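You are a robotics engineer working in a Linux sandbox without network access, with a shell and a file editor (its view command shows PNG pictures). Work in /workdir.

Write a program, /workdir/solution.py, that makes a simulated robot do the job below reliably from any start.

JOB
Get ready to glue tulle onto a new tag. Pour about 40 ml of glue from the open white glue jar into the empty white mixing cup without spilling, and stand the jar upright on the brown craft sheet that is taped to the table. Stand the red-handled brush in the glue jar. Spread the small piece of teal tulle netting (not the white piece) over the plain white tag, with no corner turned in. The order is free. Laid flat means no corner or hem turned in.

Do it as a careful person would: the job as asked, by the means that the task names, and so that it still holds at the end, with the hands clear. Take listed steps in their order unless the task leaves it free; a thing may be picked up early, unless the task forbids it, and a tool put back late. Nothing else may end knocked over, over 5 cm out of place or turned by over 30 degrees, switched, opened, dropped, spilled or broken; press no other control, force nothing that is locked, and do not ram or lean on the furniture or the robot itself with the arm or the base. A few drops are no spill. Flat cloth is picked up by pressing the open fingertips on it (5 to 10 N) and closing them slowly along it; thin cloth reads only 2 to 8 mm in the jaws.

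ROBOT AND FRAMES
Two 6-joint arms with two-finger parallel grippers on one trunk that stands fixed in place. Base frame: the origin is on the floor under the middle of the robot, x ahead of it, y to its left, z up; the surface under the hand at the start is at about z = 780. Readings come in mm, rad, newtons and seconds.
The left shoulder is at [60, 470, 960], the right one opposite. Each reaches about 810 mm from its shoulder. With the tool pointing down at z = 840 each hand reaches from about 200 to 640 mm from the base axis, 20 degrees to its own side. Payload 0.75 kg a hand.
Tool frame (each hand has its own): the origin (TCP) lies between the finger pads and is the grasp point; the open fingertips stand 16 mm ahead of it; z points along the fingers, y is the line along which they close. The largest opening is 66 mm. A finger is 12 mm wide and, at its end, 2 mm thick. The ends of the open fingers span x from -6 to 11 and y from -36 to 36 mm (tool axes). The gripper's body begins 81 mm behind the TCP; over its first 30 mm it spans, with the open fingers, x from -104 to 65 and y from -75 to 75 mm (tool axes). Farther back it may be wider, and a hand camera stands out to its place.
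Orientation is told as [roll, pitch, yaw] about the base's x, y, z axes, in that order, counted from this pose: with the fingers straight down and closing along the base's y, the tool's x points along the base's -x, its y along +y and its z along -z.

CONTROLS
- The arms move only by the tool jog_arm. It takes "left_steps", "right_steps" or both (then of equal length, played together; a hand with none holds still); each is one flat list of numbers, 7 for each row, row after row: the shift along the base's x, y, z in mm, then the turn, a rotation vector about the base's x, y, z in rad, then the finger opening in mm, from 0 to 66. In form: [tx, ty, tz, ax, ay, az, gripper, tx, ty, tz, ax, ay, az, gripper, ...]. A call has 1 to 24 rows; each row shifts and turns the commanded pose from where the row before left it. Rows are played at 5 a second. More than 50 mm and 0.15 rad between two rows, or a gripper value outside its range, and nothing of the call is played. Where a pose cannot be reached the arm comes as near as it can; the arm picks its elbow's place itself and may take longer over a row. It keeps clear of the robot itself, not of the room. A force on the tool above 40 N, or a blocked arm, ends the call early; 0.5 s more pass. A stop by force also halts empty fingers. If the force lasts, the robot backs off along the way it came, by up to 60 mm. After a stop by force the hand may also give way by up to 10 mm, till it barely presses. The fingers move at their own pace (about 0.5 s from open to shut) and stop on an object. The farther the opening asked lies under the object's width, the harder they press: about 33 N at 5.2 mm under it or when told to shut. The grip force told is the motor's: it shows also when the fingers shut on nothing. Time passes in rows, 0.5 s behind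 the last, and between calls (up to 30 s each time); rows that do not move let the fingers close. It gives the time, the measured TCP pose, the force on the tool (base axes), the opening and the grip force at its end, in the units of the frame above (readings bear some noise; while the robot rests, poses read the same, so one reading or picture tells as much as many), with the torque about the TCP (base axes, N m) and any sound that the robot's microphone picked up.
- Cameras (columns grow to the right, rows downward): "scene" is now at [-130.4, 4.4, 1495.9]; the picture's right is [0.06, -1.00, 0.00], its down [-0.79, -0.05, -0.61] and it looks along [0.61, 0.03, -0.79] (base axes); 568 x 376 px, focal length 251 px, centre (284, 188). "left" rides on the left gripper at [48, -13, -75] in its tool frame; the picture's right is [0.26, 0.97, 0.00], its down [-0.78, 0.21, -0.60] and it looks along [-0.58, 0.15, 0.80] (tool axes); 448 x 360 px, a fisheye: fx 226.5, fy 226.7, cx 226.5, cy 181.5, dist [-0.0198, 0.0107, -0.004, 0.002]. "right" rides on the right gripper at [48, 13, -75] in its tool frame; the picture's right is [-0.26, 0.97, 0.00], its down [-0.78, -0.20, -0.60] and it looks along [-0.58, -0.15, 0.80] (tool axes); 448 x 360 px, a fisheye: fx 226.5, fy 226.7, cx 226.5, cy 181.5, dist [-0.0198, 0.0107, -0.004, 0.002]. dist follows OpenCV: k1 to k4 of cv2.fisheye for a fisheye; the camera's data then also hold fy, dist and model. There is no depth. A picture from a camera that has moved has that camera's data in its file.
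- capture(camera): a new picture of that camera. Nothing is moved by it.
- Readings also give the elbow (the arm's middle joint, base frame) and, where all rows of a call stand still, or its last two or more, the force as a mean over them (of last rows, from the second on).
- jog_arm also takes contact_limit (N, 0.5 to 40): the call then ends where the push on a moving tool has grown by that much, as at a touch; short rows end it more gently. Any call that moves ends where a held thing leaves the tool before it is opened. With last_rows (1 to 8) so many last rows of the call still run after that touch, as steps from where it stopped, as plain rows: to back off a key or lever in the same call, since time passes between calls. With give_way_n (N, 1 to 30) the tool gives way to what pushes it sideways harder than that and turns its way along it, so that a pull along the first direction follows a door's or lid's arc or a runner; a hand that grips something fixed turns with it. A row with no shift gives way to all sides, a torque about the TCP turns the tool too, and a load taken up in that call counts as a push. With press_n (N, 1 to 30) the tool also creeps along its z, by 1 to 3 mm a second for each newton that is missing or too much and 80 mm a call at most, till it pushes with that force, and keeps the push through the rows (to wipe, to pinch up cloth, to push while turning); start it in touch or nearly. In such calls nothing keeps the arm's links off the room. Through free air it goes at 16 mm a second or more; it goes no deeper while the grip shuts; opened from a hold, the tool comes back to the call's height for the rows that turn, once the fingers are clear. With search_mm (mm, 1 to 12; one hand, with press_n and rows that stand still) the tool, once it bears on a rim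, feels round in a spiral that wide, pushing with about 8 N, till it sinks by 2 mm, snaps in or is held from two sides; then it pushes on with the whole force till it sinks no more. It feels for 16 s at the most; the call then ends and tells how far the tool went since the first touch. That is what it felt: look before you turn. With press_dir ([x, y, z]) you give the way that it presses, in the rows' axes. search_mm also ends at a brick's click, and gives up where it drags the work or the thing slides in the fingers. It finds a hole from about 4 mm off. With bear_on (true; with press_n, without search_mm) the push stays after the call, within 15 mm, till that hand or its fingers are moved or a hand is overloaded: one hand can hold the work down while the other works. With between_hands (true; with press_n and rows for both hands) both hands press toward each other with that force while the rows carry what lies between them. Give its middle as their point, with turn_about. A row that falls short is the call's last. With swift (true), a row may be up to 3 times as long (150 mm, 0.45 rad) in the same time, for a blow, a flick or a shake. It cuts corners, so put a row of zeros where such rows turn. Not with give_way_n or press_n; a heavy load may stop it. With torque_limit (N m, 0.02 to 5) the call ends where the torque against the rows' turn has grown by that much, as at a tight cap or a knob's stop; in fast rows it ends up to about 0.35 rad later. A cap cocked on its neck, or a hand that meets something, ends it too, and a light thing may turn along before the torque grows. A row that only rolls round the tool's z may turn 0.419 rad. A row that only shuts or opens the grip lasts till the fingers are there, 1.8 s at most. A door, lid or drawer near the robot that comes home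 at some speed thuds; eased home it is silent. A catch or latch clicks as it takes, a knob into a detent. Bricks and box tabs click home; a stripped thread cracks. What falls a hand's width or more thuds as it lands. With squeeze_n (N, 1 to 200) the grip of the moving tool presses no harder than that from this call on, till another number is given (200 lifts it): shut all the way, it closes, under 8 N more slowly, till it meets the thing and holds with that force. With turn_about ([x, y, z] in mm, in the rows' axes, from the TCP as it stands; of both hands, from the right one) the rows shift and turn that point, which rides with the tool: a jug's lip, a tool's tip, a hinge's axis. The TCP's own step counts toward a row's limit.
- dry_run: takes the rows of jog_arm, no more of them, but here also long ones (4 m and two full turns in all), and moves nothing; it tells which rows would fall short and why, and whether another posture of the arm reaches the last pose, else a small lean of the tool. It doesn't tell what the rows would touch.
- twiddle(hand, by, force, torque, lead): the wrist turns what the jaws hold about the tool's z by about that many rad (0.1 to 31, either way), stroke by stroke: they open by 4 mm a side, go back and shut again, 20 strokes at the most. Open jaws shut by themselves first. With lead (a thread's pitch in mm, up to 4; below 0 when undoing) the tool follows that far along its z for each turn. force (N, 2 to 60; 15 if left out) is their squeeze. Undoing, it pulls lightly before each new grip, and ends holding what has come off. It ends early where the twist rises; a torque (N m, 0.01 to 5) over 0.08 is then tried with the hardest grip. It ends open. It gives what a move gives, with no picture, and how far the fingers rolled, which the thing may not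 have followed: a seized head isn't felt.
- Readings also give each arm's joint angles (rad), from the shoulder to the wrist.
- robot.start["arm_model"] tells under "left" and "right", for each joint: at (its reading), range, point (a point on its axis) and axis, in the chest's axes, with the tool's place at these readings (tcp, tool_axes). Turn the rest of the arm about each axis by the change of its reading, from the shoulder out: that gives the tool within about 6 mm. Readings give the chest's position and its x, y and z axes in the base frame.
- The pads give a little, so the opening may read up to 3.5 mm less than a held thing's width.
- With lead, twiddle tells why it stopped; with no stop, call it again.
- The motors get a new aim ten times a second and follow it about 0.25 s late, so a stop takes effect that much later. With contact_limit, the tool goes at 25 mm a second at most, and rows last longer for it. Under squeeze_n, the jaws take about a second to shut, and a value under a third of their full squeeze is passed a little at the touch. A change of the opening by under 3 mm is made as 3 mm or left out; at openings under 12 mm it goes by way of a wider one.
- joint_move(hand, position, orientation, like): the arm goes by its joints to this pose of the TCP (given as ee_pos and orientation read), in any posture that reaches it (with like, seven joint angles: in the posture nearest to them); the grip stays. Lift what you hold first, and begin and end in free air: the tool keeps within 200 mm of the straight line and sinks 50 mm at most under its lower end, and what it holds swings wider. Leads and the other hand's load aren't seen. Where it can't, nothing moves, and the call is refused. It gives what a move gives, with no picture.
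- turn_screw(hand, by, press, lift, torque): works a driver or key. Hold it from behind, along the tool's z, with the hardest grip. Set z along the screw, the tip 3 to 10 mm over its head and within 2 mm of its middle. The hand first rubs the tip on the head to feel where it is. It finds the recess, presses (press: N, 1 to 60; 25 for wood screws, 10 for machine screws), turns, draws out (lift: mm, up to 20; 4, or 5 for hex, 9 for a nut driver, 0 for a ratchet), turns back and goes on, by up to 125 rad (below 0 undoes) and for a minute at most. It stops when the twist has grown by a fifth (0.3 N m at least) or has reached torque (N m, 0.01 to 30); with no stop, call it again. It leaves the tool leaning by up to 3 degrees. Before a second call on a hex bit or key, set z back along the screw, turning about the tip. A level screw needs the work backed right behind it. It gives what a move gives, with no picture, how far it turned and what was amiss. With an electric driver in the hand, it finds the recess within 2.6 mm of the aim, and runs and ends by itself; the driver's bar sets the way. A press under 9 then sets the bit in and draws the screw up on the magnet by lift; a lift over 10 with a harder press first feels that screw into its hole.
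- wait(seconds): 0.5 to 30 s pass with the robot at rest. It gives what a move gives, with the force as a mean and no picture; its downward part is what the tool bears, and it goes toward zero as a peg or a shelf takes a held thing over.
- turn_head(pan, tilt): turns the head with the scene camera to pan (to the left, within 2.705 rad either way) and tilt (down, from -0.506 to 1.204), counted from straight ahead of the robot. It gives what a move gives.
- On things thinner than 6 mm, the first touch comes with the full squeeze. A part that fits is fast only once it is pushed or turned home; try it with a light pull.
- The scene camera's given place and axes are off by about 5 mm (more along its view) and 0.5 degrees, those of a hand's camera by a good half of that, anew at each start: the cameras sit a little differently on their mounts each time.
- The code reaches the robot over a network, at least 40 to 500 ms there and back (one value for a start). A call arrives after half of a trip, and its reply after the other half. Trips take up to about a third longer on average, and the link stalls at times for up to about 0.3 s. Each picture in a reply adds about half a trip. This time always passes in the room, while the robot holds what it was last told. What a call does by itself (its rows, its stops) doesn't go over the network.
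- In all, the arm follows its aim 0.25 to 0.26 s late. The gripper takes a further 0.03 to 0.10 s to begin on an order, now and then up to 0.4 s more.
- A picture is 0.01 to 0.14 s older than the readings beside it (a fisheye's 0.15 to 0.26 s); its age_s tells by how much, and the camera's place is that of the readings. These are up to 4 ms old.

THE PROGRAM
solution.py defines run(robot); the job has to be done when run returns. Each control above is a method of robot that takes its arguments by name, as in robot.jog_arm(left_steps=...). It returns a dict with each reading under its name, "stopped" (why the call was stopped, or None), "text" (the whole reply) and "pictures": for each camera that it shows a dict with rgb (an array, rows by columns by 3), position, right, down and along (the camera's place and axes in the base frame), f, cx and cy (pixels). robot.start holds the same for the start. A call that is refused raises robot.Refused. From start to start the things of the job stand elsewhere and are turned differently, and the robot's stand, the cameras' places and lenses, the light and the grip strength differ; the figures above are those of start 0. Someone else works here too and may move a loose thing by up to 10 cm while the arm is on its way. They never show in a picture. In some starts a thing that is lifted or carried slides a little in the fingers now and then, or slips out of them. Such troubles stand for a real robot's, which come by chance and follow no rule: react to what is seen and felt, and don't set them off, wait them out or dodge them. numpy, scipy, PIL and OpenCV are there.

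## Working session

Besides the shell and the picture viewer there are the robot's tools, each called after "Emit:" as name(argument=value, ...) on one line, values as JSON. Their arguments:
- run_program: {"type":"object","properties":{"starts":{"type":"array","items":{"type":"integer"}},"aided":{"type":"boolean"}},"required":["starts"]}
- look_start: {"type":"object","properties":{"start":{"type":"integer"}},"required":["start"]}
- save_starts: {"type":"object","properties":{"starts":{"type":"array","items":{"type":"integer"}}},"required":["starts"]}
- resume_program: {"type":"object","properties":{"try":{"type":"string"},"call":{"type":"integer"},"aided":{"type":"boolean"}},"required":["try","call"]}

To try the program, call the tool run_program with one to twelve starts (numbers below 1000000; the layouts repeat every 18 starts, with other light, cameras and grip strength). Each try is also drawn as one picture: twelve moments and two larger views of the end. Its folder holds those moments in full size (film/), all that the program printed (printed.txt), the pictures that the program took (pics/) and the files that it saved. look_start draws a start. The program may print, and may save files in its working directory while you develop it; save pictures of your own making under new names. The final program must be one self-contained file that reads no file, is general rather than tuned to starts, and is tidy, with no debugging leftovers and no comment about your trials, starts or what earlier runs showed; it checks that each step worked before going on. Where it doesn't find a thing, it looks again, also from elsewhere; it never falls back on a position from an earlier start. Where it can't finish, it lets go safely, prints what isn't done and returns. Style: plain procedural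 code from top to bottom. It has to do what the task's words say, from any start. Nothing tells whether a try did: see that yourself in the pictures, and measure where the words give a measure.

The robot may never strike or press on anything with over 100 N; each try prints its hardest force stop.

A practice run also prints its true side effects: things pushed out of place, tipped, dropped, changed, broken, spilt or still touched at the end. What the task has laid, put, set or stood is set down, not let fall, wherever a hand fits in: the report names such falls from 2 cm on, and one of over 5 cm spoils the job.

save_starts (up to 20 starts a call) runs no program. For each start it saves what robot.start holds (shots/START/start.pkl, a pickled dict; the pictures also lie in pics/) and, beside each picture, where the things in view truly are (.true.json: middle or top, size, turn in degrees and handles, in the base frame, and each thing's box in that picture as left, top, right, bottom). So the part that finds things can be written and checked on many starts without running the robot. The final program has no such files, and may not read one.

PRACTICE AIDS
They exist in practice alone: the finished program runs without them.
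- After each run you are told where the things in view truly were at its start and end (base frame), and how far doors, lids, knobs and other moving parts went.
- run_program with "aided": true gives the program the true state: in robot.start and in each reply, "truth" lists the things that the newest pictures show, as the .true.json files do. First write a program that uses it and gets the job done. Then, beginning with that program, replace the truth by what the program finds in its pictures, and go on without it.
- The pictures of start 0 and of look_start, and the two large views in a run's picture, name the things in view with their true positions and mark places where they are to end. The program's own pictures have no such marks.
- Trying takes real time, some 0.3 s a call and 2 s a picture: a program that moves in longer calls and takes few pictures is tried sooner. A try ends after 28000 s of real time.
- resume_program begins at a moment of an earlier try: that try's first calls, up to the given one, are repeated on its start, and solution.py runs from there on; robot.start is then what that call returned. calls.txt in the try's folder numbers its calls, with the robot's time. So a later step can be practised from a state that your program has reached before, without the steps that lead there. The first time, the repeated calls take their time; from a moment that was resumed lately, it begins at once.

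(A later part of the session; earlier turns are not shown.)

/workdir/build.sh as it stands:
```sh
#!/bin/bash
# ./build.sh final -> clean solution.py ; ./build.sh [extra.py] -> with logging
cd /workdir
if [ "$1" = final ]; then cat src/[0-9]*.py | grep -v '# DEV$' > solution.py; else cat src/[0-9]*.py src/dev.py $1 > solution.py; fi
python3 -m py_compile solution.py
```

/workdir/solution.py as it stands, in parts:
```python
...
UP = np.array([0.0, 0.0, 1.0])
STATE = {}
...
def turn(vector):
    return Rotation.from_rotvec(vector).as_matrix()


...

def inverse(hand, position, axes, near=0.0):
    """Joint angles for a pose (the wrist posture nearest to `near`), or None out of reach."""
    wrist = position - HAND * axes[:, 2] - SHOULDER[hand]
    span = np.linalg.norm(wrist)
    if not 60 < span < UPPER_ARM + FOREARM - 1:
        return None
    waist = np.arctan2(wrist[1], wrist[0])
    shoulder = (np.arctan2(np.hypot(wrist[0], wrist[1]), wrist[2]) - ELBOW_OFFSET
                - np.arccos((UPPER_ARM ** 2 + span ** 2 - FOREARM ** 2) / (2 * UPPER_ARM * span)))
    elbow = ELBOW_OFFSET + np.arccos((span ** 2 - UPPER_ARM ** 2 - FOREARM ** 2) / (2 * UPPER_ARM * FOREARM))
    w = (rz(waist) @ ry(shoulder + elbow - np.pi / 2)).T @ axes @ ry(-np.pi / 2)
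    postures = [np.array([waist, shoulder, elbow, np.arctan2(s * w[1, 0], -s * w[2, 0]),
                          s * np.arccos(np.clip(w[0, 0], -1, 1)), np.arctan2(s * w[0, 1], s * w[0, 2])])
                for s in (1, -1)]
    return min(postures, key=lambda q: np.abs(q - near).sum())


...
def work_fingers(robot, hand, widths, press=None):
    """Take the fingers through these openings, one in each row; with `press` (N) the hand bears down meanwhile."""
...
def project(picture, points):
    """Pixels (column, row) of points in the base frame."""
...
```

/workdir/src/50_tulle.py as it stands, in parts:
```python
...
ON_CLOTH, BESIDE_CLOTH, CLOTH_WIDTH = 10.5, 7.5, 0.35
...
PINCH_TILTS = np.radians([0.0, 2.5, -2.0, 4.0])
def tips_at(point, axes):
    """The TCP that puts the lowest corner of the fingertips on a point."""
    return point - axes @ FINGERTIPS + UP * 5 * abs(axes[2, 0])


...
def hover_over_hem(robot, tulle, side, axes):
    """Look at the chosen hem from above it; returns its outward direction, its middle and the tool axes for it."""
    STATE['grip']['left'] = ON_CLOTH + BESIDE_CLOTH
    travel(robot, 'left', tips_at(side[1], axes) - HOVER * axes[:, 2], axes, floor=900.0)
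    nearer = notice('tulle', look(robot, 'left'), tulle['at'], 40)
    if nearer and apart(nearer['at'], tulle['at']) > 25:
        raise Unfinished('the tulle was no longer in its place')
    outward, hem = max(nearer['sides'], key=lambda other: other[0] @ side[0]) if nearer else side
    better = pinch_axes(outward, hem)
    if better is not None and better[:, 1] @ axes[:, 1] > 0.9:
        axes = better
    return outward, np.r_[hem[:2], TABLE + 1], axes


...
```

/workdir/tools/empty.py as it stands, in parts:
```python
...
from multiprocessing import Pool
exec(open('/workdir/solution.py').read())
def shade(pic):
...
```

Emit:
run_program(starts=[5004,20413,31340,47109,58216,69017,70494,81205,92348,103419,214210,325091])

```text
start 5004: the program ran to its end; ended at 304 s after 168 calls; force stops 1, the hardest at 40 N; side effects: none; picture: runs/033_start5004/film.png
truly, at the start (base frame, mm): glue jar middle [492.0, 261.0, 822.0], turned 80.0 degrees; mixing cup middle [362.0, 340.0, 805.0], turned 40.0 degrees; craft sheet top [740.0, 120.0, 780.0], turned -90.0 degrees; glue brush middle [338.0, -5.0, 785.0], turned -90.0 degrees; tulle piece middle [490.0, -1.0, 783.0], its own corners [[450.0, 30.0, 780.0], [461.0, -42.0, 781.0], [530.0, -34.0, 781.0], [518.0, 41.0, 782.0]], 99% lying open; white chipboard tag top [370.0, 116.0, 781.0], turned -138.0 degrees; white chipboard tag middle [370.0, 116.0, 781.0], turned -138.0 degrees
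truly, at the end (base frame, mm): glue jar middle [648.0, 235.0, 823.0], turned 60.0 degrees; mixing cup middle [362.0, 340.0, 805.0], turned 40.0 degrees; craft sheet top [740.0, 120.0, 780.0], turned -90.0 degrees; glue brush middle [661.0, 222.0, 865.0], turned 30.0 degrees; tulle piece middle [375.0, 108.0, 784.0], its own corners [[327.0, 93.0, 782.0], [390.0, 61.0, 782.0], [425.0, 120.0, 783.0], [357.0, 155.0, 787.0]], 98% lying open; white chipboard tag top [370.0, 116.0, 781.0], turned -138.0 degrees; heat tool middle [647.0, -429.0, 805.0], turned -65.0 degrees
The cup holds about 40 ml of glue.

start 20413: the program ran to its end; ended at 286 s after 155 calls; force stops 0; side effects: none; picture: runs/033_start20413/film.png
truly, at the start (base frame, mm): glue jar middle [459.0, 446.0, 822.0], turned -43.0 degrees; mixing cup middle [308.0, 271.0, 805.0], turned -146.0 degrees; craft sheet top [690.0, 70.0, 780.0], turned -90.0 degrees; glue brush middle [288.0, -55.0, 785.0], turned -90.0 degrees; tulle piece middle [440.0, -51.0, 783.0], its own corners [[400.0, -20.0, 780.0], [411.0, -92.0, 781.0], [480.0, -84.0, 781.0], [468.0, -9.0, 782.0]], 99% lying open; white chipboard tag top [448.0, 129.0, 781.0], turned -145.0 degrees; heat tool switch middle [602.0, -490.0, 834.0], slid to 0.0 (shut 0.0, open 10.0); heat tool middle [597.0, -479.0, 805.0], turned -65.0 degrees; sponge middle [715.0, -480.0, 796.0]; brown chipboard tag middle [600.0, 430.0, 781.0], turned -87.0 degrees; paper towel middle [639.0, -199.0, 782.0], its own corners [[611.0, -116.0, 782.0], [561.0, -238.0, 781.0], [668.0, -282.0, 780.0], [718.0, -160.0, 781.0]], 100% lying open; white chipboard tag middle [448.0, 129.0, 781.0], turned -145.0 degrees
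truly, at the end (base frame, mm): glue jar middle [581.0, 187.0, 823.0], turned -52.0 degrees; mixing cup middle [308.0, 271.0, 805.0], turned -146.0 degrees; craft sheet top [690.0, 70.0, 780.0], turned -90.0 degrees; glue brush middle [588.0, 169.0, 865.0], turned 27.0 degrees; tulle piece middle [443.0, 129.0, 784.0], its own corners [[396.0, 147.0, 782.0], [424.0, 83.0, 782.0], [489.0, 107.0, 782.0], [459.0, 177.0, 786.0]], 100% lying open; white chipboard tag top [448.0, 129.0, 781.0], turned -145.0 degrees; heat tool middle [597.0, -479.0, 805.0], turned -65.0 degrees; grey chipboard tag middle [600.0, 630.0, 781.0], turned -88.0 degrees; brown chipboard tag middle [600.0, 430.0, 781.0], turned -87.0 degrees
truly, parts that move: heat tool switch slides from 0 (shut) to 10 (open) mm: 0 at the start, 0 to 0 on the way, 0 at the end
The cup holds about 41 ml of glue.

start 31340: the program ran to its end; ended at 280 s after 167 calls; force stops 0; side effects: none; picture: runs/033_start31340/film.png
truly, at the start (base frame, mm): glue jar middle [502.0, 291.0, 822.0], turned -167.0 degrees; mixing cup middle [491.0, 174.0, 805.0], turned 109.0 degrees; craft sheet top [740.0, 70.0, 780.0], turned -90.0 degrees; glue brush middle [338.0, -55.0, 785.0], turned -90.0 degrees; tulle piece middle [490.0, -51.0, 783.0], its own corners [[450.0, -20.0, 780.0], [461.0, -92.0, 781.0], [530.0, -84.0, 781.0], [518.0, -9.0, 782.0]], 99% lying open; white chipboard tag top [451.0, 74.0, 781.0], turned -76.0 degrees; white chipboard tag middle [451.0, 74.0, 781.0], turned -76.0 degrees
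truly, at the end (base frame, mm): glue jar middle [643.0, 164.0, 823.0], turned -139.0 degrees; mixing cup middle [491.0, 174.0, 805.0], turned 109.0 degrees; craft sheet top [740.0, 70.0, 780.0], turned -90.0 degrees; glue brush middle [645.0, 145.0, 866.0], turned 23.0 degrees; tulle piece middle [458.0, 77.0, 786.0], its own corners [[418.0, 86.0, 801.0], [449.0, 28.0, 782.0], [508.0, 66.0, 782.0], [463.0, 124.0, 798.0]], 94% lying open; white chipboard tag top [451.0, 74.0, 781.0], turned -76.0 degrees; heat tool middle [647.0, -479.0, 805.0], turned -65.0 degrees
truly, parts that move: heat tool switch slides from 0 (shut) to 10 (open) mm: 0 at the start, 0 to 0 on the way, 0 at the end
The cup holds about 41 ml of glue.

start 47109: the program ran to its end; ended at 303 s after 161 calls; force stops 0; side effects: none; picture: runs/033_start47109/film.png
truly, at the start (base frame, mm): glue jar middle [483.0, 422.0, 822.0], turned -56.0 degrees; mixing cup middle [300.0, 343.0, 805.0], turned -153.0 degrees; craft sheet top [690.0, -30.0, 780.0], turned -90.0 degrees; glue brush middle [288.0, -155.0, 785.0], turned -90.0 degrees; tulle piece middle [440.0, -151.0, 783.0], its own corners [[400.0, -120.0, 780.0], [411.0, -192.0, 781.0], [480.0, -184.0, 781.0], [468.0, -109.0, 782.0]], 99% lying open; white chipboard tag top [353.0, 182.0, 781.0], turned 12.0 degrees; white chipboard tag middle [353.0, 182.0, 781.0], turned 12.0 degrees
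truly, at the end (base frame, mm): glue jar middle [603.0, 78.0, 823.0], turned -56.0 degrees; mixing cup middle [300.0, 343.0, 805.0], turned -153.0 degrees; craft sheet top [690.0, -30.0, 780.0], turned -90.0 degrees; glue brush middle [612.0, 61.0, 865.0], turned 32.0 degrees; tulle piece middle [352.0, 185.0, 785.0], its own corners [[307.0, 208.0, 786.0], [328.0, 141.0, 782.0], [396.0, 158.0, 782.0], [371.0, 231.0, 788.0]], 97% lying open; white chipboard tag top [353.0, 182.0, 781.0], turned 12.0 degrees; heat tool middle [597.0, -579.0, 805.0], turned -65.0 degrees; grey chipboard tag middle [600.0, 530.0, 781.0], turned -88.0 degrees
truly, parts that move: embosser lever turns from -28 (shut) to 0 (open) degrees: -28 at the start, -28 to -28 on the way, -28 at the end; heat tool switch slides from 0 (shut) to 10 (open) mm: 0 at the start, 0 to 0 on the way, 0 at the end
The cup holds about 37 ml of glue.

start 58216: the program ran to its end; ended at 349 s after 199 calls; force stops 0; side effects: none; picture: runs/033_start58216/film.png
truly, at the start (base frame, mm): glue jar middle [504.0, 298.0, 822.0], turned 94.0 degrees; mixing cup middle [361.0, 402.0, 805.0], turned -118.0 degrees; craft sheet top [740.0, 70.0, 780.0], turned -90.0 degrees; glue brush middle [338.0, -55.0, 785.0], turned -90.0 degrees; tulle piece middle [490.0, -51.0, 783.0], its own corners [[450.0, -20.0, 780.0], [461.0, -92.0, 781.0], [530.0, -84.0, 781.0], [518.0, -9.0, 782.0]], 99% lying open; white chipboard tag top [472.0, 180.0, 781.0], turned 93.0 degrees; white chipboard tag middle [472.0, 180.0, 781.0], turned 93.0 degrees; brown chipboard tag middle [650.0, 430.0, 781.0], turned -87.0 degrees; tulle piece middle [688.0, 291.0, 783.0], its own corners [[625.0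, 336.0, 781.0], [628.0, 238.0, 781.0], [750.0, 238.0, 781.0], [747.0, 345.0, 782.0]], 92% lying open; grey chipboard tag middle [650.0, 630.0, 781.0], turned -88.0 degrees
truly, at the end (base frame, mm): glue jar middle [660.0, 167.0, 823.0], turned 61.0 degrees; mixing cup middle [361.0, 402.0, 805.0], turned -118.0 degrees; craft sheet top [740.0, 70.0, 780.0], turned -90.0 degrees; glue brush middle [667.0, 149.0, 865.0], turned 32.0 degrees; tulle piece middle [475.0, 176.0, 784.0], its own corners [[436.0, 208.0, 782.0], [442.0, 139.0, 781.0], [511.0, 140.0, 783.0], [506.0, 217.0, 785.0]], 99% lying open; white chipboard tag top [472.0, 180.0, 781.0], turned 93.0 degrees; heat tool middle [647.0, -479.0, 805.0], turned -65.0 degrees
The cup holds about 42 ml of glue.

start 69017: the program ran to its end; ended at 298 s after 131 calls; force stops 0; side effects: none; picture: runs/033_start69017/film.png
truly, at the start (base frame, mm): glue jar middle [394.0, 213.0, 822.0], turned -102.0 degrees; mixing cup middle [351.0, 367.0, 805.0], turned 166.0 degrees; craft sheet top [740.0, 120.0, 780.0], turned -90.0 degrees; glue brush middle [338.0, -5.0, 785.0], turned -90.0 degrees; tulle piece middle [490.0, -1.0, 783.0], its own corners [[450.0, 30.0, 780.0], [461.0, -42.0, 781.0], [530.0, -34.0, 781.0], [518.0, 41.0, 782.0]], 99% lying open; white chipboard tag top [345.0, 95.0, 781.0], turned 15.0 degrees; white chipboard tag middle [345.0, 95.0, 781.0], turned 15.0 degrees
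truly, at the end (base frame, mm): glue jar middle [639.0, 232.0, 823.0], turned -107.0 degrees; mixing cup middle [351.0, 367.0, 805.0], turned 166.0 degrees; craft sheet top [740.0, 120.0, 780.0], turned -90.0 degrees; glue brush middle [650.0, 218.0, 865.0], turned 35.0 degrees; tulle piece middle [349.0, 95.0, 784.0], its own corners [[312.0, 59.0, 783.0], [385.0, 61.0, 782.0], [386.0, 130.0, 782.0], [309.0, 126.0, 782.0]], 100% lying open; white chipboard tag top [345.0, 95.0, 781.0], turned 15.0 degrees; heat tool middle [647.0, -429.0, 805.0], turned -65.0 degrees
The cup holds about 43 ml of glue.

start 70494: the program ran to its end; ended at 268 s after 143 calls; force stops 0; side effects: none; picture: runs/033_start70494/film.png
truly, at the start (base frame, mm): glue jar middle [405.0, 181.0, 822.0], turned -79.0 degrees; mixing cup middle [359.0, 297.0, 805.0], turned 107.0 degrees; craft sheet top [690.0, 70.0, 780.0], turned -90.0 degrees; glue brush middle [288.0, -55.0, 785.0], turned -90.0 degrees; tulle piece middle [440.0, -51.0, 783.0], its own corners [[400.0, -20.0, 780.0], [411.0, -92.0, 781.0], [480.0, -84.0, 781.0], [468.0, -9.0, 782.0]], 99% lying open; white chipboard tag top [377.0, 74.0, 781.0], turned -86.0 degrees; white chipboard tag middle [377.0, 74.0, 781.0], turned -86.0 degrees; brown chipboard tag middle [600.0, 430.0, 781.0], turned -87.0 degrees; tulle piece middle [638.0, 291.0, 783.0], its own corners [[575.0, 336.0, 781.0], [578.0, 238.0, 781.0], [700.0, 238.0, 781.0], [697.0, 345.0, 782.0]], 92% lying open
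truly, at the end (base frame, mm): glue jar middle [574.0, 173.0, 823.0], turned -89.0 degrees; mixing cup middle [359.0, 297.0, 805.0], turned 107.0 degrees; craft sheet top [690.0, 70.0, 780.0], turned -90.0 degrees; glue brush middle [583.0, 157.0, 865.0], turned 25.0 degrees; tulle piece middle [379.0, 75.0, 785.0], its own corners [[332.0, 96.0, 786.0], [361.0, 29.0, 781.0], [426.0, 54.0, 783.0], [389.0, 119.0, 796.0]], 98% lying open; white chipboard tag top [377.0, 74.0, 781.0], turned -86.0 degrees; heat tool middle [597.0, -479.0, 805.0], turned -65.0 degrees; grey chipboard tag middle [600.0, 630.0, 781.0], turned -88.0 degrees; brown chipboard tag middle [600.0, 430.0, 781.0], turned -87.0 degrees
The cup holds about 40 ml of glue.

start 81205: the program ran to its end; ended at 289 s after 158 calls; force stops 0; side effects: none; picture: runs/033_start81205/film.png
truly, at the start (base frame, mm): glue jar middle [437.0, 342.0, 822.0], turned 111.0 degrees; mixing cup middle [314.0, 261.0, 805.0], turned -131.0 degrees; craft sheet top [690.0, 70.0, 780.0], turned -90.0 degrees; glue brush middle [288.0, -55.0, 785.0], turned -90.0 degrees; tulle piece middle [440.0, -51.0, 783.0], its own corners [[400.0, -20.0, 780.0], [411.0, -92.0, 781.0], [480.0, -84.0, 781.0], [468.0, -9.0, 782.0]], 99% lying open; white chipboard tag top [464.0, 196.0, 782.0], turned -22.0 degrees; heat tool switch middle [602.0, -490.0, 834.0], slid to 0.0 (shut 0.0, open 10.0); heat tool middle [597.0, -479.0, 805.0], turned -65.0 degrees; white chipboard tag middle [464.0, 196.0, 781.0], turned -22.0 degrees; brown chipboard tag middle [600.0, 430.0, 781.0], turned -87.0 degrees; sponge middle [715.0, -480.0, 796.0]; tulle piece middle [638.0, 291.0, 783.0], its own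 corners [[575.0, 336.0, 781.0], [578.0, 239.0, 781.0], [700.0, 238.0, 781.0], [697.0, 345.0, 782.0]], 92% lying open; paper towel middle [639.0, -199.0, 782.0], its own corners [[611.0, -116.0, 782.0], [561.0, -238.0, 781.0], [668.0, -282.0, 780.0], [718.0, -160.0, 781.0]], 100% lying open; grey chipboard tag middle [600.0, 630.0, 781.0], turned -88.0 degrees
truly, at the end (base frame, mm): glue jar middle [592.0, 181.0, 823.0], turned 119.0 degrees; mixing cup middle [314.0, 261.0, 805.0], turned -131.0 degrees; craft sheet top [690.0, 70.0, 780.0], turned -90.0 degrees; glue brush middle [606.0, 168.0, 865.0], turned 28.0 degrees; tulle piece middle [459.0, 204.0, 786.0], its own corners [[438.0, 246.0, 797.0], [417.0, 177.0, 782.0], [484.0, 159.0, 783.0], [496.0, 233.0, 795.0]], 92% lying open; white chipboard tag top [464.0, 196.0, 782.0], turned -22.0 degrees; heat tool middle [597.0, -479.0, 805.0], turned -65.0 degrees; grey chipboard tag middle [600.0, 630.0, 781.0], turned -88.0 degrees; brown chipboard tag middle [600.0, 430.0, 781.0], turned -87.0 degrees
truly, parts that move: heat tool switch slides from 0 (shut) to 10 (open) mm: 0 at the start, 0 to 0 on the way, 0 at the end
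The cup holds about 40 ml of glue.

start 92348: the program ran to its end; ended at 271 s after 148 calls; force stops 0; side effects: none; picture: runs/033_start92348/film.png
truly, at the start (base frame, mm): glue jar middle [487.0, 345.0, 822.0], turned 70.0 degrees; mixing cup middle [320.0, 322.0, 805.0], turned -117.0 degrees; craft sheet top [740.0, 120.0, 780.0], turned -90.0 degrees; glue brush middle [338.0, -5.0, 785.0], turned -90.0 degrees; tulle piece middle [490.0, -1.0, 783.0], its own corners [[450.0, 30.0, 780.0], [461.0, -42.0, 781.0], [530.0, -34.0, 781.0], [518.0, 41.0, 782.0]], 99% lying open; white chipboard tag top [419.0, 120.0, 781.0], turned -44.0 degrees; white chipboard tag middle [419.0, 120.0, 781.0], turned -44.0 degrees
truly, at the end (base frame, mm): glue jar middle [636.0, 231.0, 823.0], turned 80.0 degrees; mixing cup middle [320.0, 322.0, 805.0], turned -117.0 degrees; craft sheet top [740.0, 120.0, 780.0], turned -90.0 degrees; glue brush middle [642.0, 213.0, 865.0], turned -136.0 degrees; tulle piece middle [426.0, 124.0, 785.0], its own corners [[377.0, 120.0, 790.0], [434.0, 75.0, 782.0], [477.0, 130.0, 783.0], [412.0, 168.0, 795.0]], 95% lying open; white chipboard tag top [419.0, 120.0, 781.0], turned -44.0 degrees; heat tool middle [647.0, -429.0, 805.0], turned -65.0 degrees
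truly, parts that move: heat tool switch slides from 0 (shut) to 10 (open) mm: 0 at the start, 0 to 0 on the way, 0 at the end
The cup holds about 41 ml of glue.

start 103419: the program ran to its end; ended at 298 s after 155 calls; force stops 0; side effects: none; picture: runs/033_start103419/film.png
truly, at the start (base frame, mm): glue jar middle [499.0, 396.0, 822.0], turned -91.0 degrees; mixing cup middle [348.0, 353.0, 805.0], turned -27.0 degrees; craft sheet top [740.0, 70.0, 780.0], turned -90.0 degrees; glue brush middle [338.0, -55.0, 785.0], turned -90.0 degrees; tulle piece middle [490.0, -51.0, 783.0], its own corners [[450.0, -20.0, 780.0], [461.0, -92.0, 781.0], [530.0, -84.0, 781.0], [518.0, -9.0, 782.0]], 99% lying open; white chipboard tag top [455.0, 140.0, 781.0], turned -141.0 degrees; white chipboard tag middle [455.0, 140.0, 781.0], turned -141.0 degrees
truly, at the end (base frame, mm): glue jar middle [633.0, 171.0, 823.0], turned -87.0 degrees; mixing cup middle [348.0, 353.0, 805.0], turned -27.0 degrees; craft sheet top [740.0, 70.0, 780.0], turned -90.0 degrees; glue brush middle [643.0, 155.0, 865.0], turned 26.0 degrees; tulle piece middle [461.0, 150.0, 785.0], its own corners [[410.0, 152.0, 788.0], [462.0, 100.0, 782.0], [512.0, 149.0, 782.0], [455.0, 199.0, 790.0]], 97% lying open; white chipboard tag top [455.0, 140.0, 781.0], turned -141.0 degrees; heat tool middle [647.0, -479.0, 805.0], turned -65.0 degrees
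truly, parts that move: heat tool switch slides from 0 (shut) to 10 (open) mm: 0 at the start, 0 to 0 on the way, 0 at the end
The cup holds about 43 ml of glue.

start 214210: the program ran to its end; ended at 291 s after 173 calls; force stops 0; side effects: none; picture: runs/033_start214210/film.png
truly, at the start (base frame, mm): glue jar middle [419.0, 249.0, 822.0], turned 84.0 degrees; mixing cup middle [309.0, 356.0, 805.0], turned -153.0 degrees; craft sheet top [690.0, 70.0, 780.0], turned -90.0 degrees; glue brush middle [288.0, -55.0, 785.0], turned -90.0 degrees; tulle piece middle [440.0, -51.0, 783.0], its own corners [[400.0, -20.0, 780.0], [411.0, -92.0, 781.0], [480.0, -84.0, 781.0], [468.0, -9.0, 782.0]], 99% lying open; white chipboard tag top [433.0, 109.0, 781.0], turned 47.0 degrees; white chipboard tag middle [433.0, 109.0, 781.0], turned 47.0 degrees; tulle piece middle [638.0, 291.0, 783.0], its own corners [[575.0, 336.0, 781.0], [578.0, 239.0, 781.0], [700.0, 238.0, 781.0], [697.0, 345.0, 782.0]], 92% lying open; brown chipboard tag middle [600.0, 430.0, 781.0], turned -87.0 degrees
truly, at the end (base frame, mm): glue jar middle [581.0, 178.0, 823.0], turned 64.0 degrees; mixing cup middle [309.0, 356.0, 805.0], turned -153.0 degrees; craft sheet top [690.0, 70.0, 780.0], turned -90.0 degrees; glue brush middle [585.0, 159.0, 866.0], turned 22.0 degrees; tulle piece middle [430.0, 107.0, 784.0], its own corners [[415.0, 155.0, 783.0], [383.0, 92.0, 781.0], [443.0, 57.0, 783.0], [477.0, 125.0, 785.0]], 100% lying open; white chipboard tag top [433.0, 109.0, 781.0], turned 47.0 degrees; heat tool middle [597.0, -479.0, 805.0], turned -65.0 degrees; grey chipboard tag middle [600.0, 630.0, 781.0], turned -88.0 degrees; brown chipboard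 tag middle [600.0, 430.0, 781.0], turned -87.0 degrees
The cup holds about 44 ml of glue.

start 325091: the program ran to its end; ended at 282 s after 158 calls; force stops 0; side effects: none; picture: runs/033_start325091/film.png
truly, at the start (base frame, mm): glue jar middle [423.0, 470.0, 822.0], turned 128.0 degrees; mixing cup middle [271.0, 485.0, 805.0], turned -111.0 degrees; craft sheet top [690.0, -30.0, 780.0], turned -90.0 degrees; glue brush middle [288.0, -155.0, 785.0], turned -90.0 degrees; tulle piece middle [440.0, -151.0, 783.0], its own corners [[400.0, -120.0, 780.0], [411.0, -192.0, 781.0], [480.0, -184.0, 781.0], [468.0, -109.0, 782.0]], 99% lying open; white chipboard tag top [352.0, 313.0, 781.0], turned 139.0 degrees; heat tool switch middle [602.0, -590.0, 834.0], slid to 0.0 (shut 0.0, open 10.0); heat tool middle [597.0, -579.0, 805.0], turned -65.0 degrees; paper towel middle [639.0, -299.0, 782.0], its own corners [[611.0, -216.0, 782.0], [561.0, -338.0, 781.0], [668.0, -382.0, 780.0], [718.0, -260.0, 781.0]], 100% lying open; white chipboard tag middle [352.0, 313.0, 781.0], turned 139.0 degrees; sponge middle [715.0, -580.0, 796.0]; grey chipboard tag middle [600.0, 530.0, 781.0], turned -88.0 degrees
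truly, at the end (base frame, mm): glue jar middle [589.0, 75.0, 823.0], turned 63.0 degrees; mixing cup middle [271.0, 485.0, 805.0], turned -111.0 degrees; craft sheet top [690.0, -30.0, 780.0], turned -90.0 degrees; glue brush middle [594.0, 57.0, 866.0], turned 6.0 degrees; tulle piece middle [350.0, 309.0, 785.0], its own corners [[334.0, 358.0, 787.0], [304.0, 291.0, 782.0], [367.0, 261.0, 785.0], [396.0, 332.0, 785.0]], 99% lying open; white chipboard tag top [352.0, 313.0, 781.0], turned 139.0 degrees; white chipboard tag middle [352.0, 313.0, 781.0], turned 139.0 degrees; heat tool middle [597.0, -579.0, 805.0], turned -65.0 degrees; grey chipboard tag middle [600.0, 530.0, 781.0], turned -88.0 degrees
truly, parts that move: heat tool switch slides from 0 (shut) to 10 (open) mm: 0 at the start, 0 to 0 on the way, 0 at the end; embosser lever turns from -28 (shut) to 0 (open) degrees: -28 at the start, -28 to -28 on the way, -28 at the end
The cup holds about 40 ml of glue.
```

```bash
cd /workdir; grep -n -i -E "stop|force" runs/033_start5004/calls.txt runs/033_start5004/printed.txt | head; awk '{printf "%s:%s:%s ", $1,$2,substr($4,1,1)}' runs/033_start5004/calls.txt; echo; cat > tools/lasttulle.py <<'E'
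import sys, glob, json, numpy as np, cv2
from PIL import Image
exec(open('/workdir/solution.py').read())
tiles = []
for spec in sys.argv[1:]:
    d, x, y = spec.split(','); c = np.array([float(x), float(y), 783.])
    fs = sorted(glob.glob(f'/workdir/runs/{d}/pics/*.png'))
    k = max(i for i, f in enumerate(fs) if f.endswith('scene.png'))
    picks = [fs[k - 1]]
    for f in fs[k + 1:]:
        p = json.load(open(f[:-4] + '.json'))
        for n in ('position', 'right', 'down', 'along'): p[n] = np.array(p[n])
        px = project(p, c)
        if 50 < px[0] < 400 and 40 < px[1] < 130 and np.linalg.norm(p['position'] - c) < 330: picks.append(f)
    for f in (picks + [picks[-1]] * 4)[:1] + (picks[1:][::max(1, len(picks) // 3)] + [picks[-1]] * 3)[:3]:
        p = json.load(open(f[:-4] + '.json'))
        for n in ('position', 'right', 'down', 'along'): p[n] = np.array(p[n])
        px = project(p, c); r = 75 * 226 / np.linalg.norm(p['position'] - c)
        im = cv2.getRectSubPix(cv2.imread(f), (int(2 * r), int(2 * r)), tuple(map(float, px)))
        im = cv2.resize(im, (300, 300), interpolation=cv2.INTER_CUBIC)
        cv2.putText(im, d[4:] + ' ' + f.split('/')[-1][:-4], (3, 14), 0, 0.5, (0, 0, 255), 1); tiles.append(im)
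cv2.imwrite('/workdir/view/a.png', np.vstack([np.hstack(tiles[i:i + 4]) for i in range(0, len(tiles), 4)]))
E
python3 tools/lasttulle.py 033_start31340,458,77 033_start81205,459,204
```

```text
1:5.4:j 2:8.1:j 3:8.2:c 4:8.5:c 5:10.7:j 6:10.8:c 7:13.6:j 8:13.8:c 9:15.9:j 10:16.1:c 11:18.9:j 12:19.0:c 13:21.1:j 14:21.2:c 15:29.3:j 16:29.5:c 17:32.1:j 18:32.2:c 19:35.4:j 20:40.9:j 21:41.0:c 22:42.8:j 23:42.9:c 24:44.7:j 25:45.6:j 26:48.0:j 27:50.7:j 28:53.8:j 29:56.1:j 30:61.6:j 31:63.7:j 32:65.9:j 33:66.1:c 34:66.4:c 35:66.6:c 36:71.4:j 37:71.5:c 38:73.5:j 39:74.6:j 40:75.5:j 41:76.5:j 42:77.3:j 43:77.5:c 44:78.4:j 45:79.3:j 46:79.5:c 47:82.0:j 48:84.7:j 49:84.8:c 50:88.6:j 51:90.3:j 52:93.6:j 53:96.3:j 54:98.4:j 55:99.9:j 56:100.8:j 57:103.2:j 58:105.7:j 59:111.2:j 60:111.3:c 61:112.7:j 62:115.0:j 63:120.4:j 64:121.3:j 65:122.5:t 66:122.7:c 67:127.8:j 68:128.0:c 69:128.2:c 70:129.8:j 71:130.0:c 72:133.2:j 73:133.3:c 74:136.0:j 75:136.2:c 76:141.9:j 77:142.1:c 78:144.2:j 79:145.0:j 80:146.1:j 81:146.3:c 82:146.6:c 83:146.8:c 84:148.4:j 85:149.3:j 86:149.6:c 87:150.6:j 88:151.5:j 89:152.3:j 90:153.4:j 91:154.2:j 92:156.5:j 93:161.2:j 94:162.5:j 95:162.6:c 96:165.3:j 97:165.4:c 98:168.0:j 99:168.2:c 100:171.8:j 101:174.5:j 102:174.6:c 103:175.0:c 104:175.5:c 105:179.5:j 106:182.6:j 107:182.7:c 108:183.1:c 109:183.4:c 110:187.9:j 111:191.3:j 112:191.5:c 113:191.8:c 114:192.2:c 115:196.6:j 116:200.1:j 117:200.2:c 118:200.6:c 119:200.9:c 120:204.3:j 121:209.8:j 122:211.9:j 123:212.1:c 124:214.3:j 125:217.0:j 126:218.3:j 127:219.9:j 128:222.2:j 129:222.4:c 130:227.3:j 131:227.5:c 132:232.6:j 133:232.8:c 134:234.3:j 135:234.5:c 136:235.4:j 137:236.5:j 138:237.3:j 139:238.3:j 140:240.9:j 141:243.6:j 142:246.9:j 143:249.0:j 144:254.6:j 145:258.3:j 146:261.1:j 147:262.0:j 148:267.5:j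 149:267.7:c 150:270.2:j 151:270.4:c 152:271.3:j 153:272.2:j 154:273.2:j 155:273.4:c 156:275.8:j 157:275.9:c 158:280.7:j 159:281.7:j 160:283.5:j 161:285.8:j 162:287.9:j 163:290.6:j 164:292.5:j 165:292.7:c 166:298.3:j 167:299.3:j 168:303.6:j 
```

View /workdir/view/a.png

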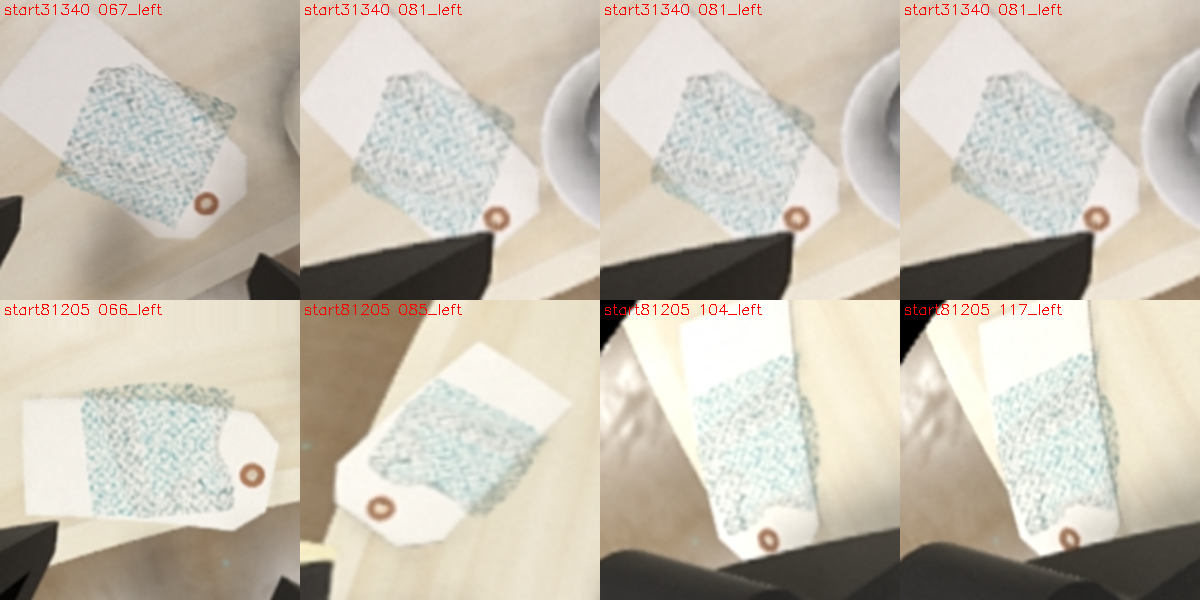

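```bash
cd /workdir && cat tools/pinches.py; for d in runs/02[3578]_*; do [ -f $d/dev.txt ] && python3 - $d <<'E'
import sys,re
t=open(sys.argv[1]+'/dev.txt').read().split('\n')
P=[l for l in t if ' PINCH ' in l]; O=[l for l in t if ' OVER ' in l and 'open' in l]
if P and O:
    p=P[-1].split(); o=O[-1]
    print(sys.argv[1][5:].replace('_start','s'), 'n',len(P),'w',p[2],'in',p[3],'lean',p[5],'pinched',p[-1],'end',re.search(r'open (\S+)',o).group(1),re.search(r'cz (\[.*?\])',o).group(1))
E
done | sort -k13 -n
```

```text
import sys,glob,re
for d in sorted(sum([glob.glob(f'/workdir/runs/{r}_start*') for r in sys.argv[1:]],[])):
    cur=None
    for l in open(d+'/dev.txt'):
        w=l.split(None,1)[1].strip() if ' ' in l else ''
        if w.startswith('plan'): cur=[d[-11:], re.search(r'\[.*?\]',w).group(0), []]; downs=0
        elif cur and w.startswith('hem offset'): cur[2].append(w.split()[2])
        elif cur and w.startswith('down'): cur[2].append('|')
        elif cur and w.startswith('PINCH'): print(cur[0],cur[1],' '.join(cur[2]),'->',' '.join(w.split()[1:5]), w[w.index('cz'):], end='\n' if float(w.split()[1])<0.35 else '')
        elif cur and w.startswith('OVER'): 
            if 'off' in w: print('  ==>',w[w.index('cz'):w.index('off')]) if abs(float(w.split()[1]))<40 else None
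            cur=None
028s99 n 5 w 1.30 in 12.4 lean 2.00 pinched 0.75 end 0.81 [20, 26, 24, 2]
027s71 n 1 w 1.50 in 19.3 lean 36.0 pinched 0.87 end 0.94 [1, 2, 3, 9]
027s72 n 4 w 1.00 in 11.1 lean 6.0 pinched 0.73 end 0.94 [2, 19, 8, 5]
028s94 n 2 w 1.20 in 10.7 lean 0.00 pinched 0.93 end 0.94 [5, 4, 3, 8]
028s97 n 2 w 1.40 in 10.8 lean 0.00 pinched 0.84 end 0.94 [12, 2, 2, 17]
025s38 n 1 w 1.00 in 11.2 lean 22.0 pinched 0.92 end 0.96 [9, 0, 3, 4]
025s40 n 2 w 1.40 in 10.4 lean 0.00 pinched 0.92 end 0.96 [3, 0, 3, 5]
027s74 n 1 w 1.40 in 12.2 lean 14.0 pinched 0.88 end 0.96 [17, 3, 3, 3]
028s100 n 3 w 1.00 in 15.1 lean 2.50 pinched 0.87 end 0.96 [3, 3, 2, 6]
028s103 n 2 w 1.50 in 10.0 lean 0.00 pinched 0.87 end 0.96 [7, 2, 2, 18]
028s91 n 1 w 1.30 in 12.8 lean 16.0 pinched 0.88 end 0.96 [8, 1, 1, 4]
025s41 n 1 w 1.10 in 10.4 lean 14.0 pinched 0.9 end 0.97 [2, 2, 4, 6]
025s37 n 1 w 1.20 in 8.2 lean 16.0 pinched 0.94 end 0.98 [2, 2, 3, 12]
027s75 n 1 w 1.20 in 11.5 lean 4.0 pinched 0.94 end 0.98 [3, 2, 3, 5]
028s104 n 2 w 0.80 in 9.4 lean 2.50 pinched 0.97 end 0.98 [3, 1, 3, 4]
025s36 n 1 w 0.60 in 8.6 lean 4.0 pinched 0.96 end 0.99 [4, 2, 3, 7]
025s42 n 1 w 1.50 in 8.4 lean 16.0 pinched 0.9 end 0.99 [4, 1, 3, 12]
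025s48 n 1 w 1.20 in 12.5 lean 4.0 pinched 0.92 end 0.99 [4, 2, 3, 5]
025s53 n 1 w 0.60 in 8.9 lean 36.0 pinched 0.94 end 0.99 [3, 2, 3, 12]
027s70 n 1 w 1.40 in 11.2 lean 0.00 pinched 0.91 end 0.99 [2, 1, 2, 5]
027s73 n 1 w 1.20 in 10.2 lean 16.0 pinched 0.92 end 0.99 [5, 2, 3, 4]
027s77 n 1 w 0.80 in 11.9 lean 14.0 pinched 0.89 end 0.99 [2, 2, 3, 6]
027s78 n 1 w 1.20 in 8.5 lean 14.0 pinched 0.92 end 0.99 [2, 2, 3, 7]
027s81 n 1 w 1.10 in 8.8 lean 6.0 pinched 0.95 end 0.99 [4, 2, 3, 4]
027s83 n 1 w 1.40 in 8.9 lean 6.0 pinched 0.94 end 0.99 [3, 2, 1, 10]
027s84 n 1 w 1.10 in 10.6 lean 10.0 pinched 0.92 end 0.99 [4, 2, 3, 5]
025s39 n 1 w 0.90 in 8.1 lean 4.0 pinched 0.96 end 1.0 [3, 2, 3, 5]
025s47 n 1 w 1.00 in 9.2 lean 4.0 pinched 0.94 end 1.0 [3, 2, 2, 5]
027s87 n 1 w 1.50 in 8.9 lean 20.0 pinched 0.94 end 1.0 [2, 1, 3, 6]
028s98 n 1 w 1.30 in 10.2 lean 12.0 pinched 0.88 end 1.0 [8, 1, 1, 15]
```

```bash
cd /workdir && for d in runs/02[1-8]_*; do [ -f $d/dev.txt ] && grep ' PINCH ' $d/dev.txt | awk -v d=$(basename $d | sed 's/_start/s/') '$5=="lean" {print d, "w", $3, "in", $4, "lean", $6, "open", $NF}'; done | awk '$3<0.45' | sort -k5 -n; echo; for d in runs/02[3-8]_*; do [ -f $d/dev.txt ] && grep ' PINCH ' $d/dev.txt | awk '$5=="lean" {print int($4+0.5), ($3<0.35?"miss":"hit")}'; done | sort -n | uniq -c | awk '{printf "%s:%s=%s ", $2,$3,$1}'; echo; sed -n 1,8p src/50_tulle.py; sed -n 150,185p src/50_tulle.py; cat tools/e20.py | head -30
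```

```text
028s99 w 0.40 in -4.8 lean 2.50 open 0.83
028s99 w 0.00 in -4.3 lean 2.50 open 0.85
028s104 w 0.00 in 8.1 lean 0.00 open 0.98
028s100 w 0.00 in 8.7 lean 0.00 open 0.98
028s99 w 0.00 in 8.7 lean 0.00 open 0.97
027s72 w 0.00 in 8.8 lean 6.0 open 0.95
027s72 w 0.30 in 9.5 lean 6.0 open 0.93
025s40 w 0.00 in 9.8 lean 18.0 open 0.98
027s72 w 0.00 in 11.9 lean 6.0 open 1.0

-4:hit=1 -3:miss=1 8:hit=3 8:miss=1 9:hit=11 9:miss=3 10:hit=9 10:miss=2 11:hit=9 12:hit=7 12:miss=1 13:hit=2 14:hit=1 15:hit=1 19:hit=1 
# ---------------------------------------------------------------- the tulle

ON_CLOTH, BESIDE_CLOTH, CLOTH_WIDTH = 10.5, 7.5, 0.35
HOVER, DRAG_HEIGHT = 105.0, 25.0
PINCH_TO_MIDDLE, PINCH_TO_SWIVEL = 29.0, 45.0
TULLE_AREA, HEM_TO_MIDDLE = 5200.0, 37.0
PINCH_TILTS = np.radians([0.0, 2.5, -2.0, 4.0])


def pinch_hem(robot, outward, hem, axes):
    """Pinch up a hem with one finger on the cloth and one beside it; returns where the hand found the hem.

    The fingertips may not be as level as they read, so after each miss the next pinch is tilted a little.
    """
    axes = turn(np.cross(UP, outward) * PINCH_TILTS[STATE['misses'] % len(PINCH_TILTS)]) @ axes
    straddle = tips_at(-outward * (ON_CLOTH - BESIDE_CLOTH) / 2, axes)
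    for _ in range(3):
        move(robot, 'left', hem + straddle + 22 * UP, axes, step=15, within=2)
        offset = hem_offset(look(robot, 'left'), hem, outward)
        if offset is None:
            raise Unfinished('the tulle was no longer in its place')
        hem = hem + offset * outward
        if abs(offset) < 5:
            break
    aim = hem + straddle - 1.5 * heading(bearing('left', hem))
    for attempt in range(3):
        touch_down(robot, 'left', aim, axes, 2)
        hem[2] = (pose('left')[0] - straddle)[2]
        hem = hem + (hem_offset(look(robot, 'left'), hem, outward) or 0.0) * outward
        miss = pose('left')[0] - straddle - hem
        note('  down', miss @ outward, miss @ np.cross(UP, outward), hem[2], tuls())  # DEV
        if attempt == 2 or -2.0 < miss @ outward < 2.5:
            break
        aim = hem + straddle - 0.7 * (pose('left')[0] - aim) * [1, 1, 0]
        rise(robot, 'left', 35)
        move(robot, 'left', aim + 15 * UP, axes, within=2)
    width = STATE['grip']['left']
    work_fingers(robot, 'left', [width] * 3 + [*np.repeat(np.arange(width - 4, 2, -4), 2), 0, 0, 0], 3)
    note('PINCH', opening('left'), ON_CLOTH - miss @ outward, 'lean', lean_of(axes), tuls())  # DEV
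    STATE['misses'] += opening('left') < CLOTH_WIDTH
    hold('left', 'tulle', CLOTH_WIDTH)
    return hem


def plain_run(robot):
    STATE.update(reply=robot.start, grip={hand: 66.0 for hand in SHOULDER}, lag={hand: np.zeros(6) for hand in SHOULDER}, load={}, mount={}, seen={})
    park(robot, 'right')
    survey(robot)
    for n in range(3):
        try:
            spread_tulle(robot); break
        except Unfinished as e:
            note('TROUBLE', str(e))
            if 'lie open' in str(e): break
            release(robot, 'left', [12, 24]); move(robot, 'left', pose('left')[0] + 50 * UP, pose('left')[1], step=8); STATE['grip']['left'] = 66.0
    place = STATE['seen']['tag']['at']
    def stat(pic, s): note('EXPO', s, float(((pic['rgb'] / 255.) ** 2.2).mean()), float((pic['rgb'].max(2) > 250).mean()), float(pic['rgb'][300:330, 40:70].mean()))
    for k in range(3): stat(look(robot, 'left'), 'again')
    STATE['reply'] = robot.wait(seconds=6); stat(look(robot, 'left'), 'waited')
    for az in (-170, -110, 40, 110):
        try: stat(look_at(robot, 'left', place, 200, D(az)), az)
        except Unfinished: pass
```

```bash
cd /workdir && cp -r src src_v2 && python3 - <<'E'
p='src/50_tulle.py'; s=open(p).read()
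def sub(a,b):
    global s
    assert s.count(a)==1,(a,s.count(a)); s=s.replace(a,b)
sub("ON_CLOTH, BESIDE_CLOTH, CLOTH_WIDTH = 10.5, 7.5, 0.35\n","PINCH_OPENING, CLOTH_WIDTH = 18.0, 0.35\n")
sub("PINCH_TILTS = np.radians([0.0, 2.5, -2.0, 4.0])\n","PINCH_DEPTHS, PINCH_TILTS = (8.7, 9.2, 10.0, 10.5, 11.0), np.radians([0.0, 2.5, -2.0, 4.0, 0.0])\n")
sub("STATE['grip']['left'] = ON_CLOTH + BESIDE_CLOTH","STATE['grip']['left'] = PINCH_OPENING")
sub("""    The fingertips may not be as level as they read, so after each miss the next pinch is tilted a little.
    \"\"\"
    axes = turn(np.cross(UP, outward) * PINCH_TILTS[STATE['misses'] % len(PINCH_TILTS)]) @ axes
    straddle = tips_at(-outward * (ON_CLOTH - BESIDE_CLOTH) / 2, axes)
""","""    A shallow pinch creases the cloth least. After a miss the next one is a little deeper, and tilted,
    since the fingertips may not be as level as they read.
    \"\"\"
    variant = STATE['misses'] % len(PINCH_DEPTHS)
    axes = turn(np.cross(UP, outward) * PINCH_TILTS[variant]) @ axes
    straddle = tips_at(outward * (PINCH_OPENING / 2 - PINCH_DEPTHS[variant]), axes)
""")
sub("-2.0 < miss @ outward < 2.5","abs(miss @ outward) < 1.5")
sub("""    width = STATE['grip']['left']
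    work_fingers(robot, 'left', [width] * 3 + [*np.repeat(np.arange(width - 4, 2, -4), 2), 0, 0, 0], 3)
""","""    work_fingers(robot, 'left', [PINCH_OPENING] * 3 + [14, 14, 10, 10, 6, 6, 0, 0, 0], 3)
""")
sub("ON_CLOTH - miss @ outward","PINCH_DEPTHS[variant] - miss @ outward")
open(p,'w').write(s)
E
cat > tools/e25.py <<'E'
def SKIP(step): return step in (pour_and_set_down, stand_brush, clear_hands)
E
cat > tools/tul.py <<'E'
import sys, glob, re
for d in sorted(sum([glob.glob(f'/workdir/runs/{r}_start*') for r in sys.argv[1:]], [])):
    out = []
    for l in open(d + '/dev.txt'):
        w = l.split()
        if ' PINCH ' in l: out.append(f'[w{w[2]} in{w[3]} l{w[5]} {w[-1]}]')
        elif ' down ' in l: out.append('.')
        elif 'TROUBLE' in l and 'missed' not in l: out.append(l.split('TROUBLE')[1].strip()[11:45])
        elif ' OVER ' in l and 'open' in l: last = re.search(r'cz.*', l).group(0)
    print(d[14:].replace('_start', 's'), ''.join(out), last)
E
./build.sh tools/e25.py; grep -n "ON_CLOTH\|BESIDE" src/*.py
```

```text
(no output)
```

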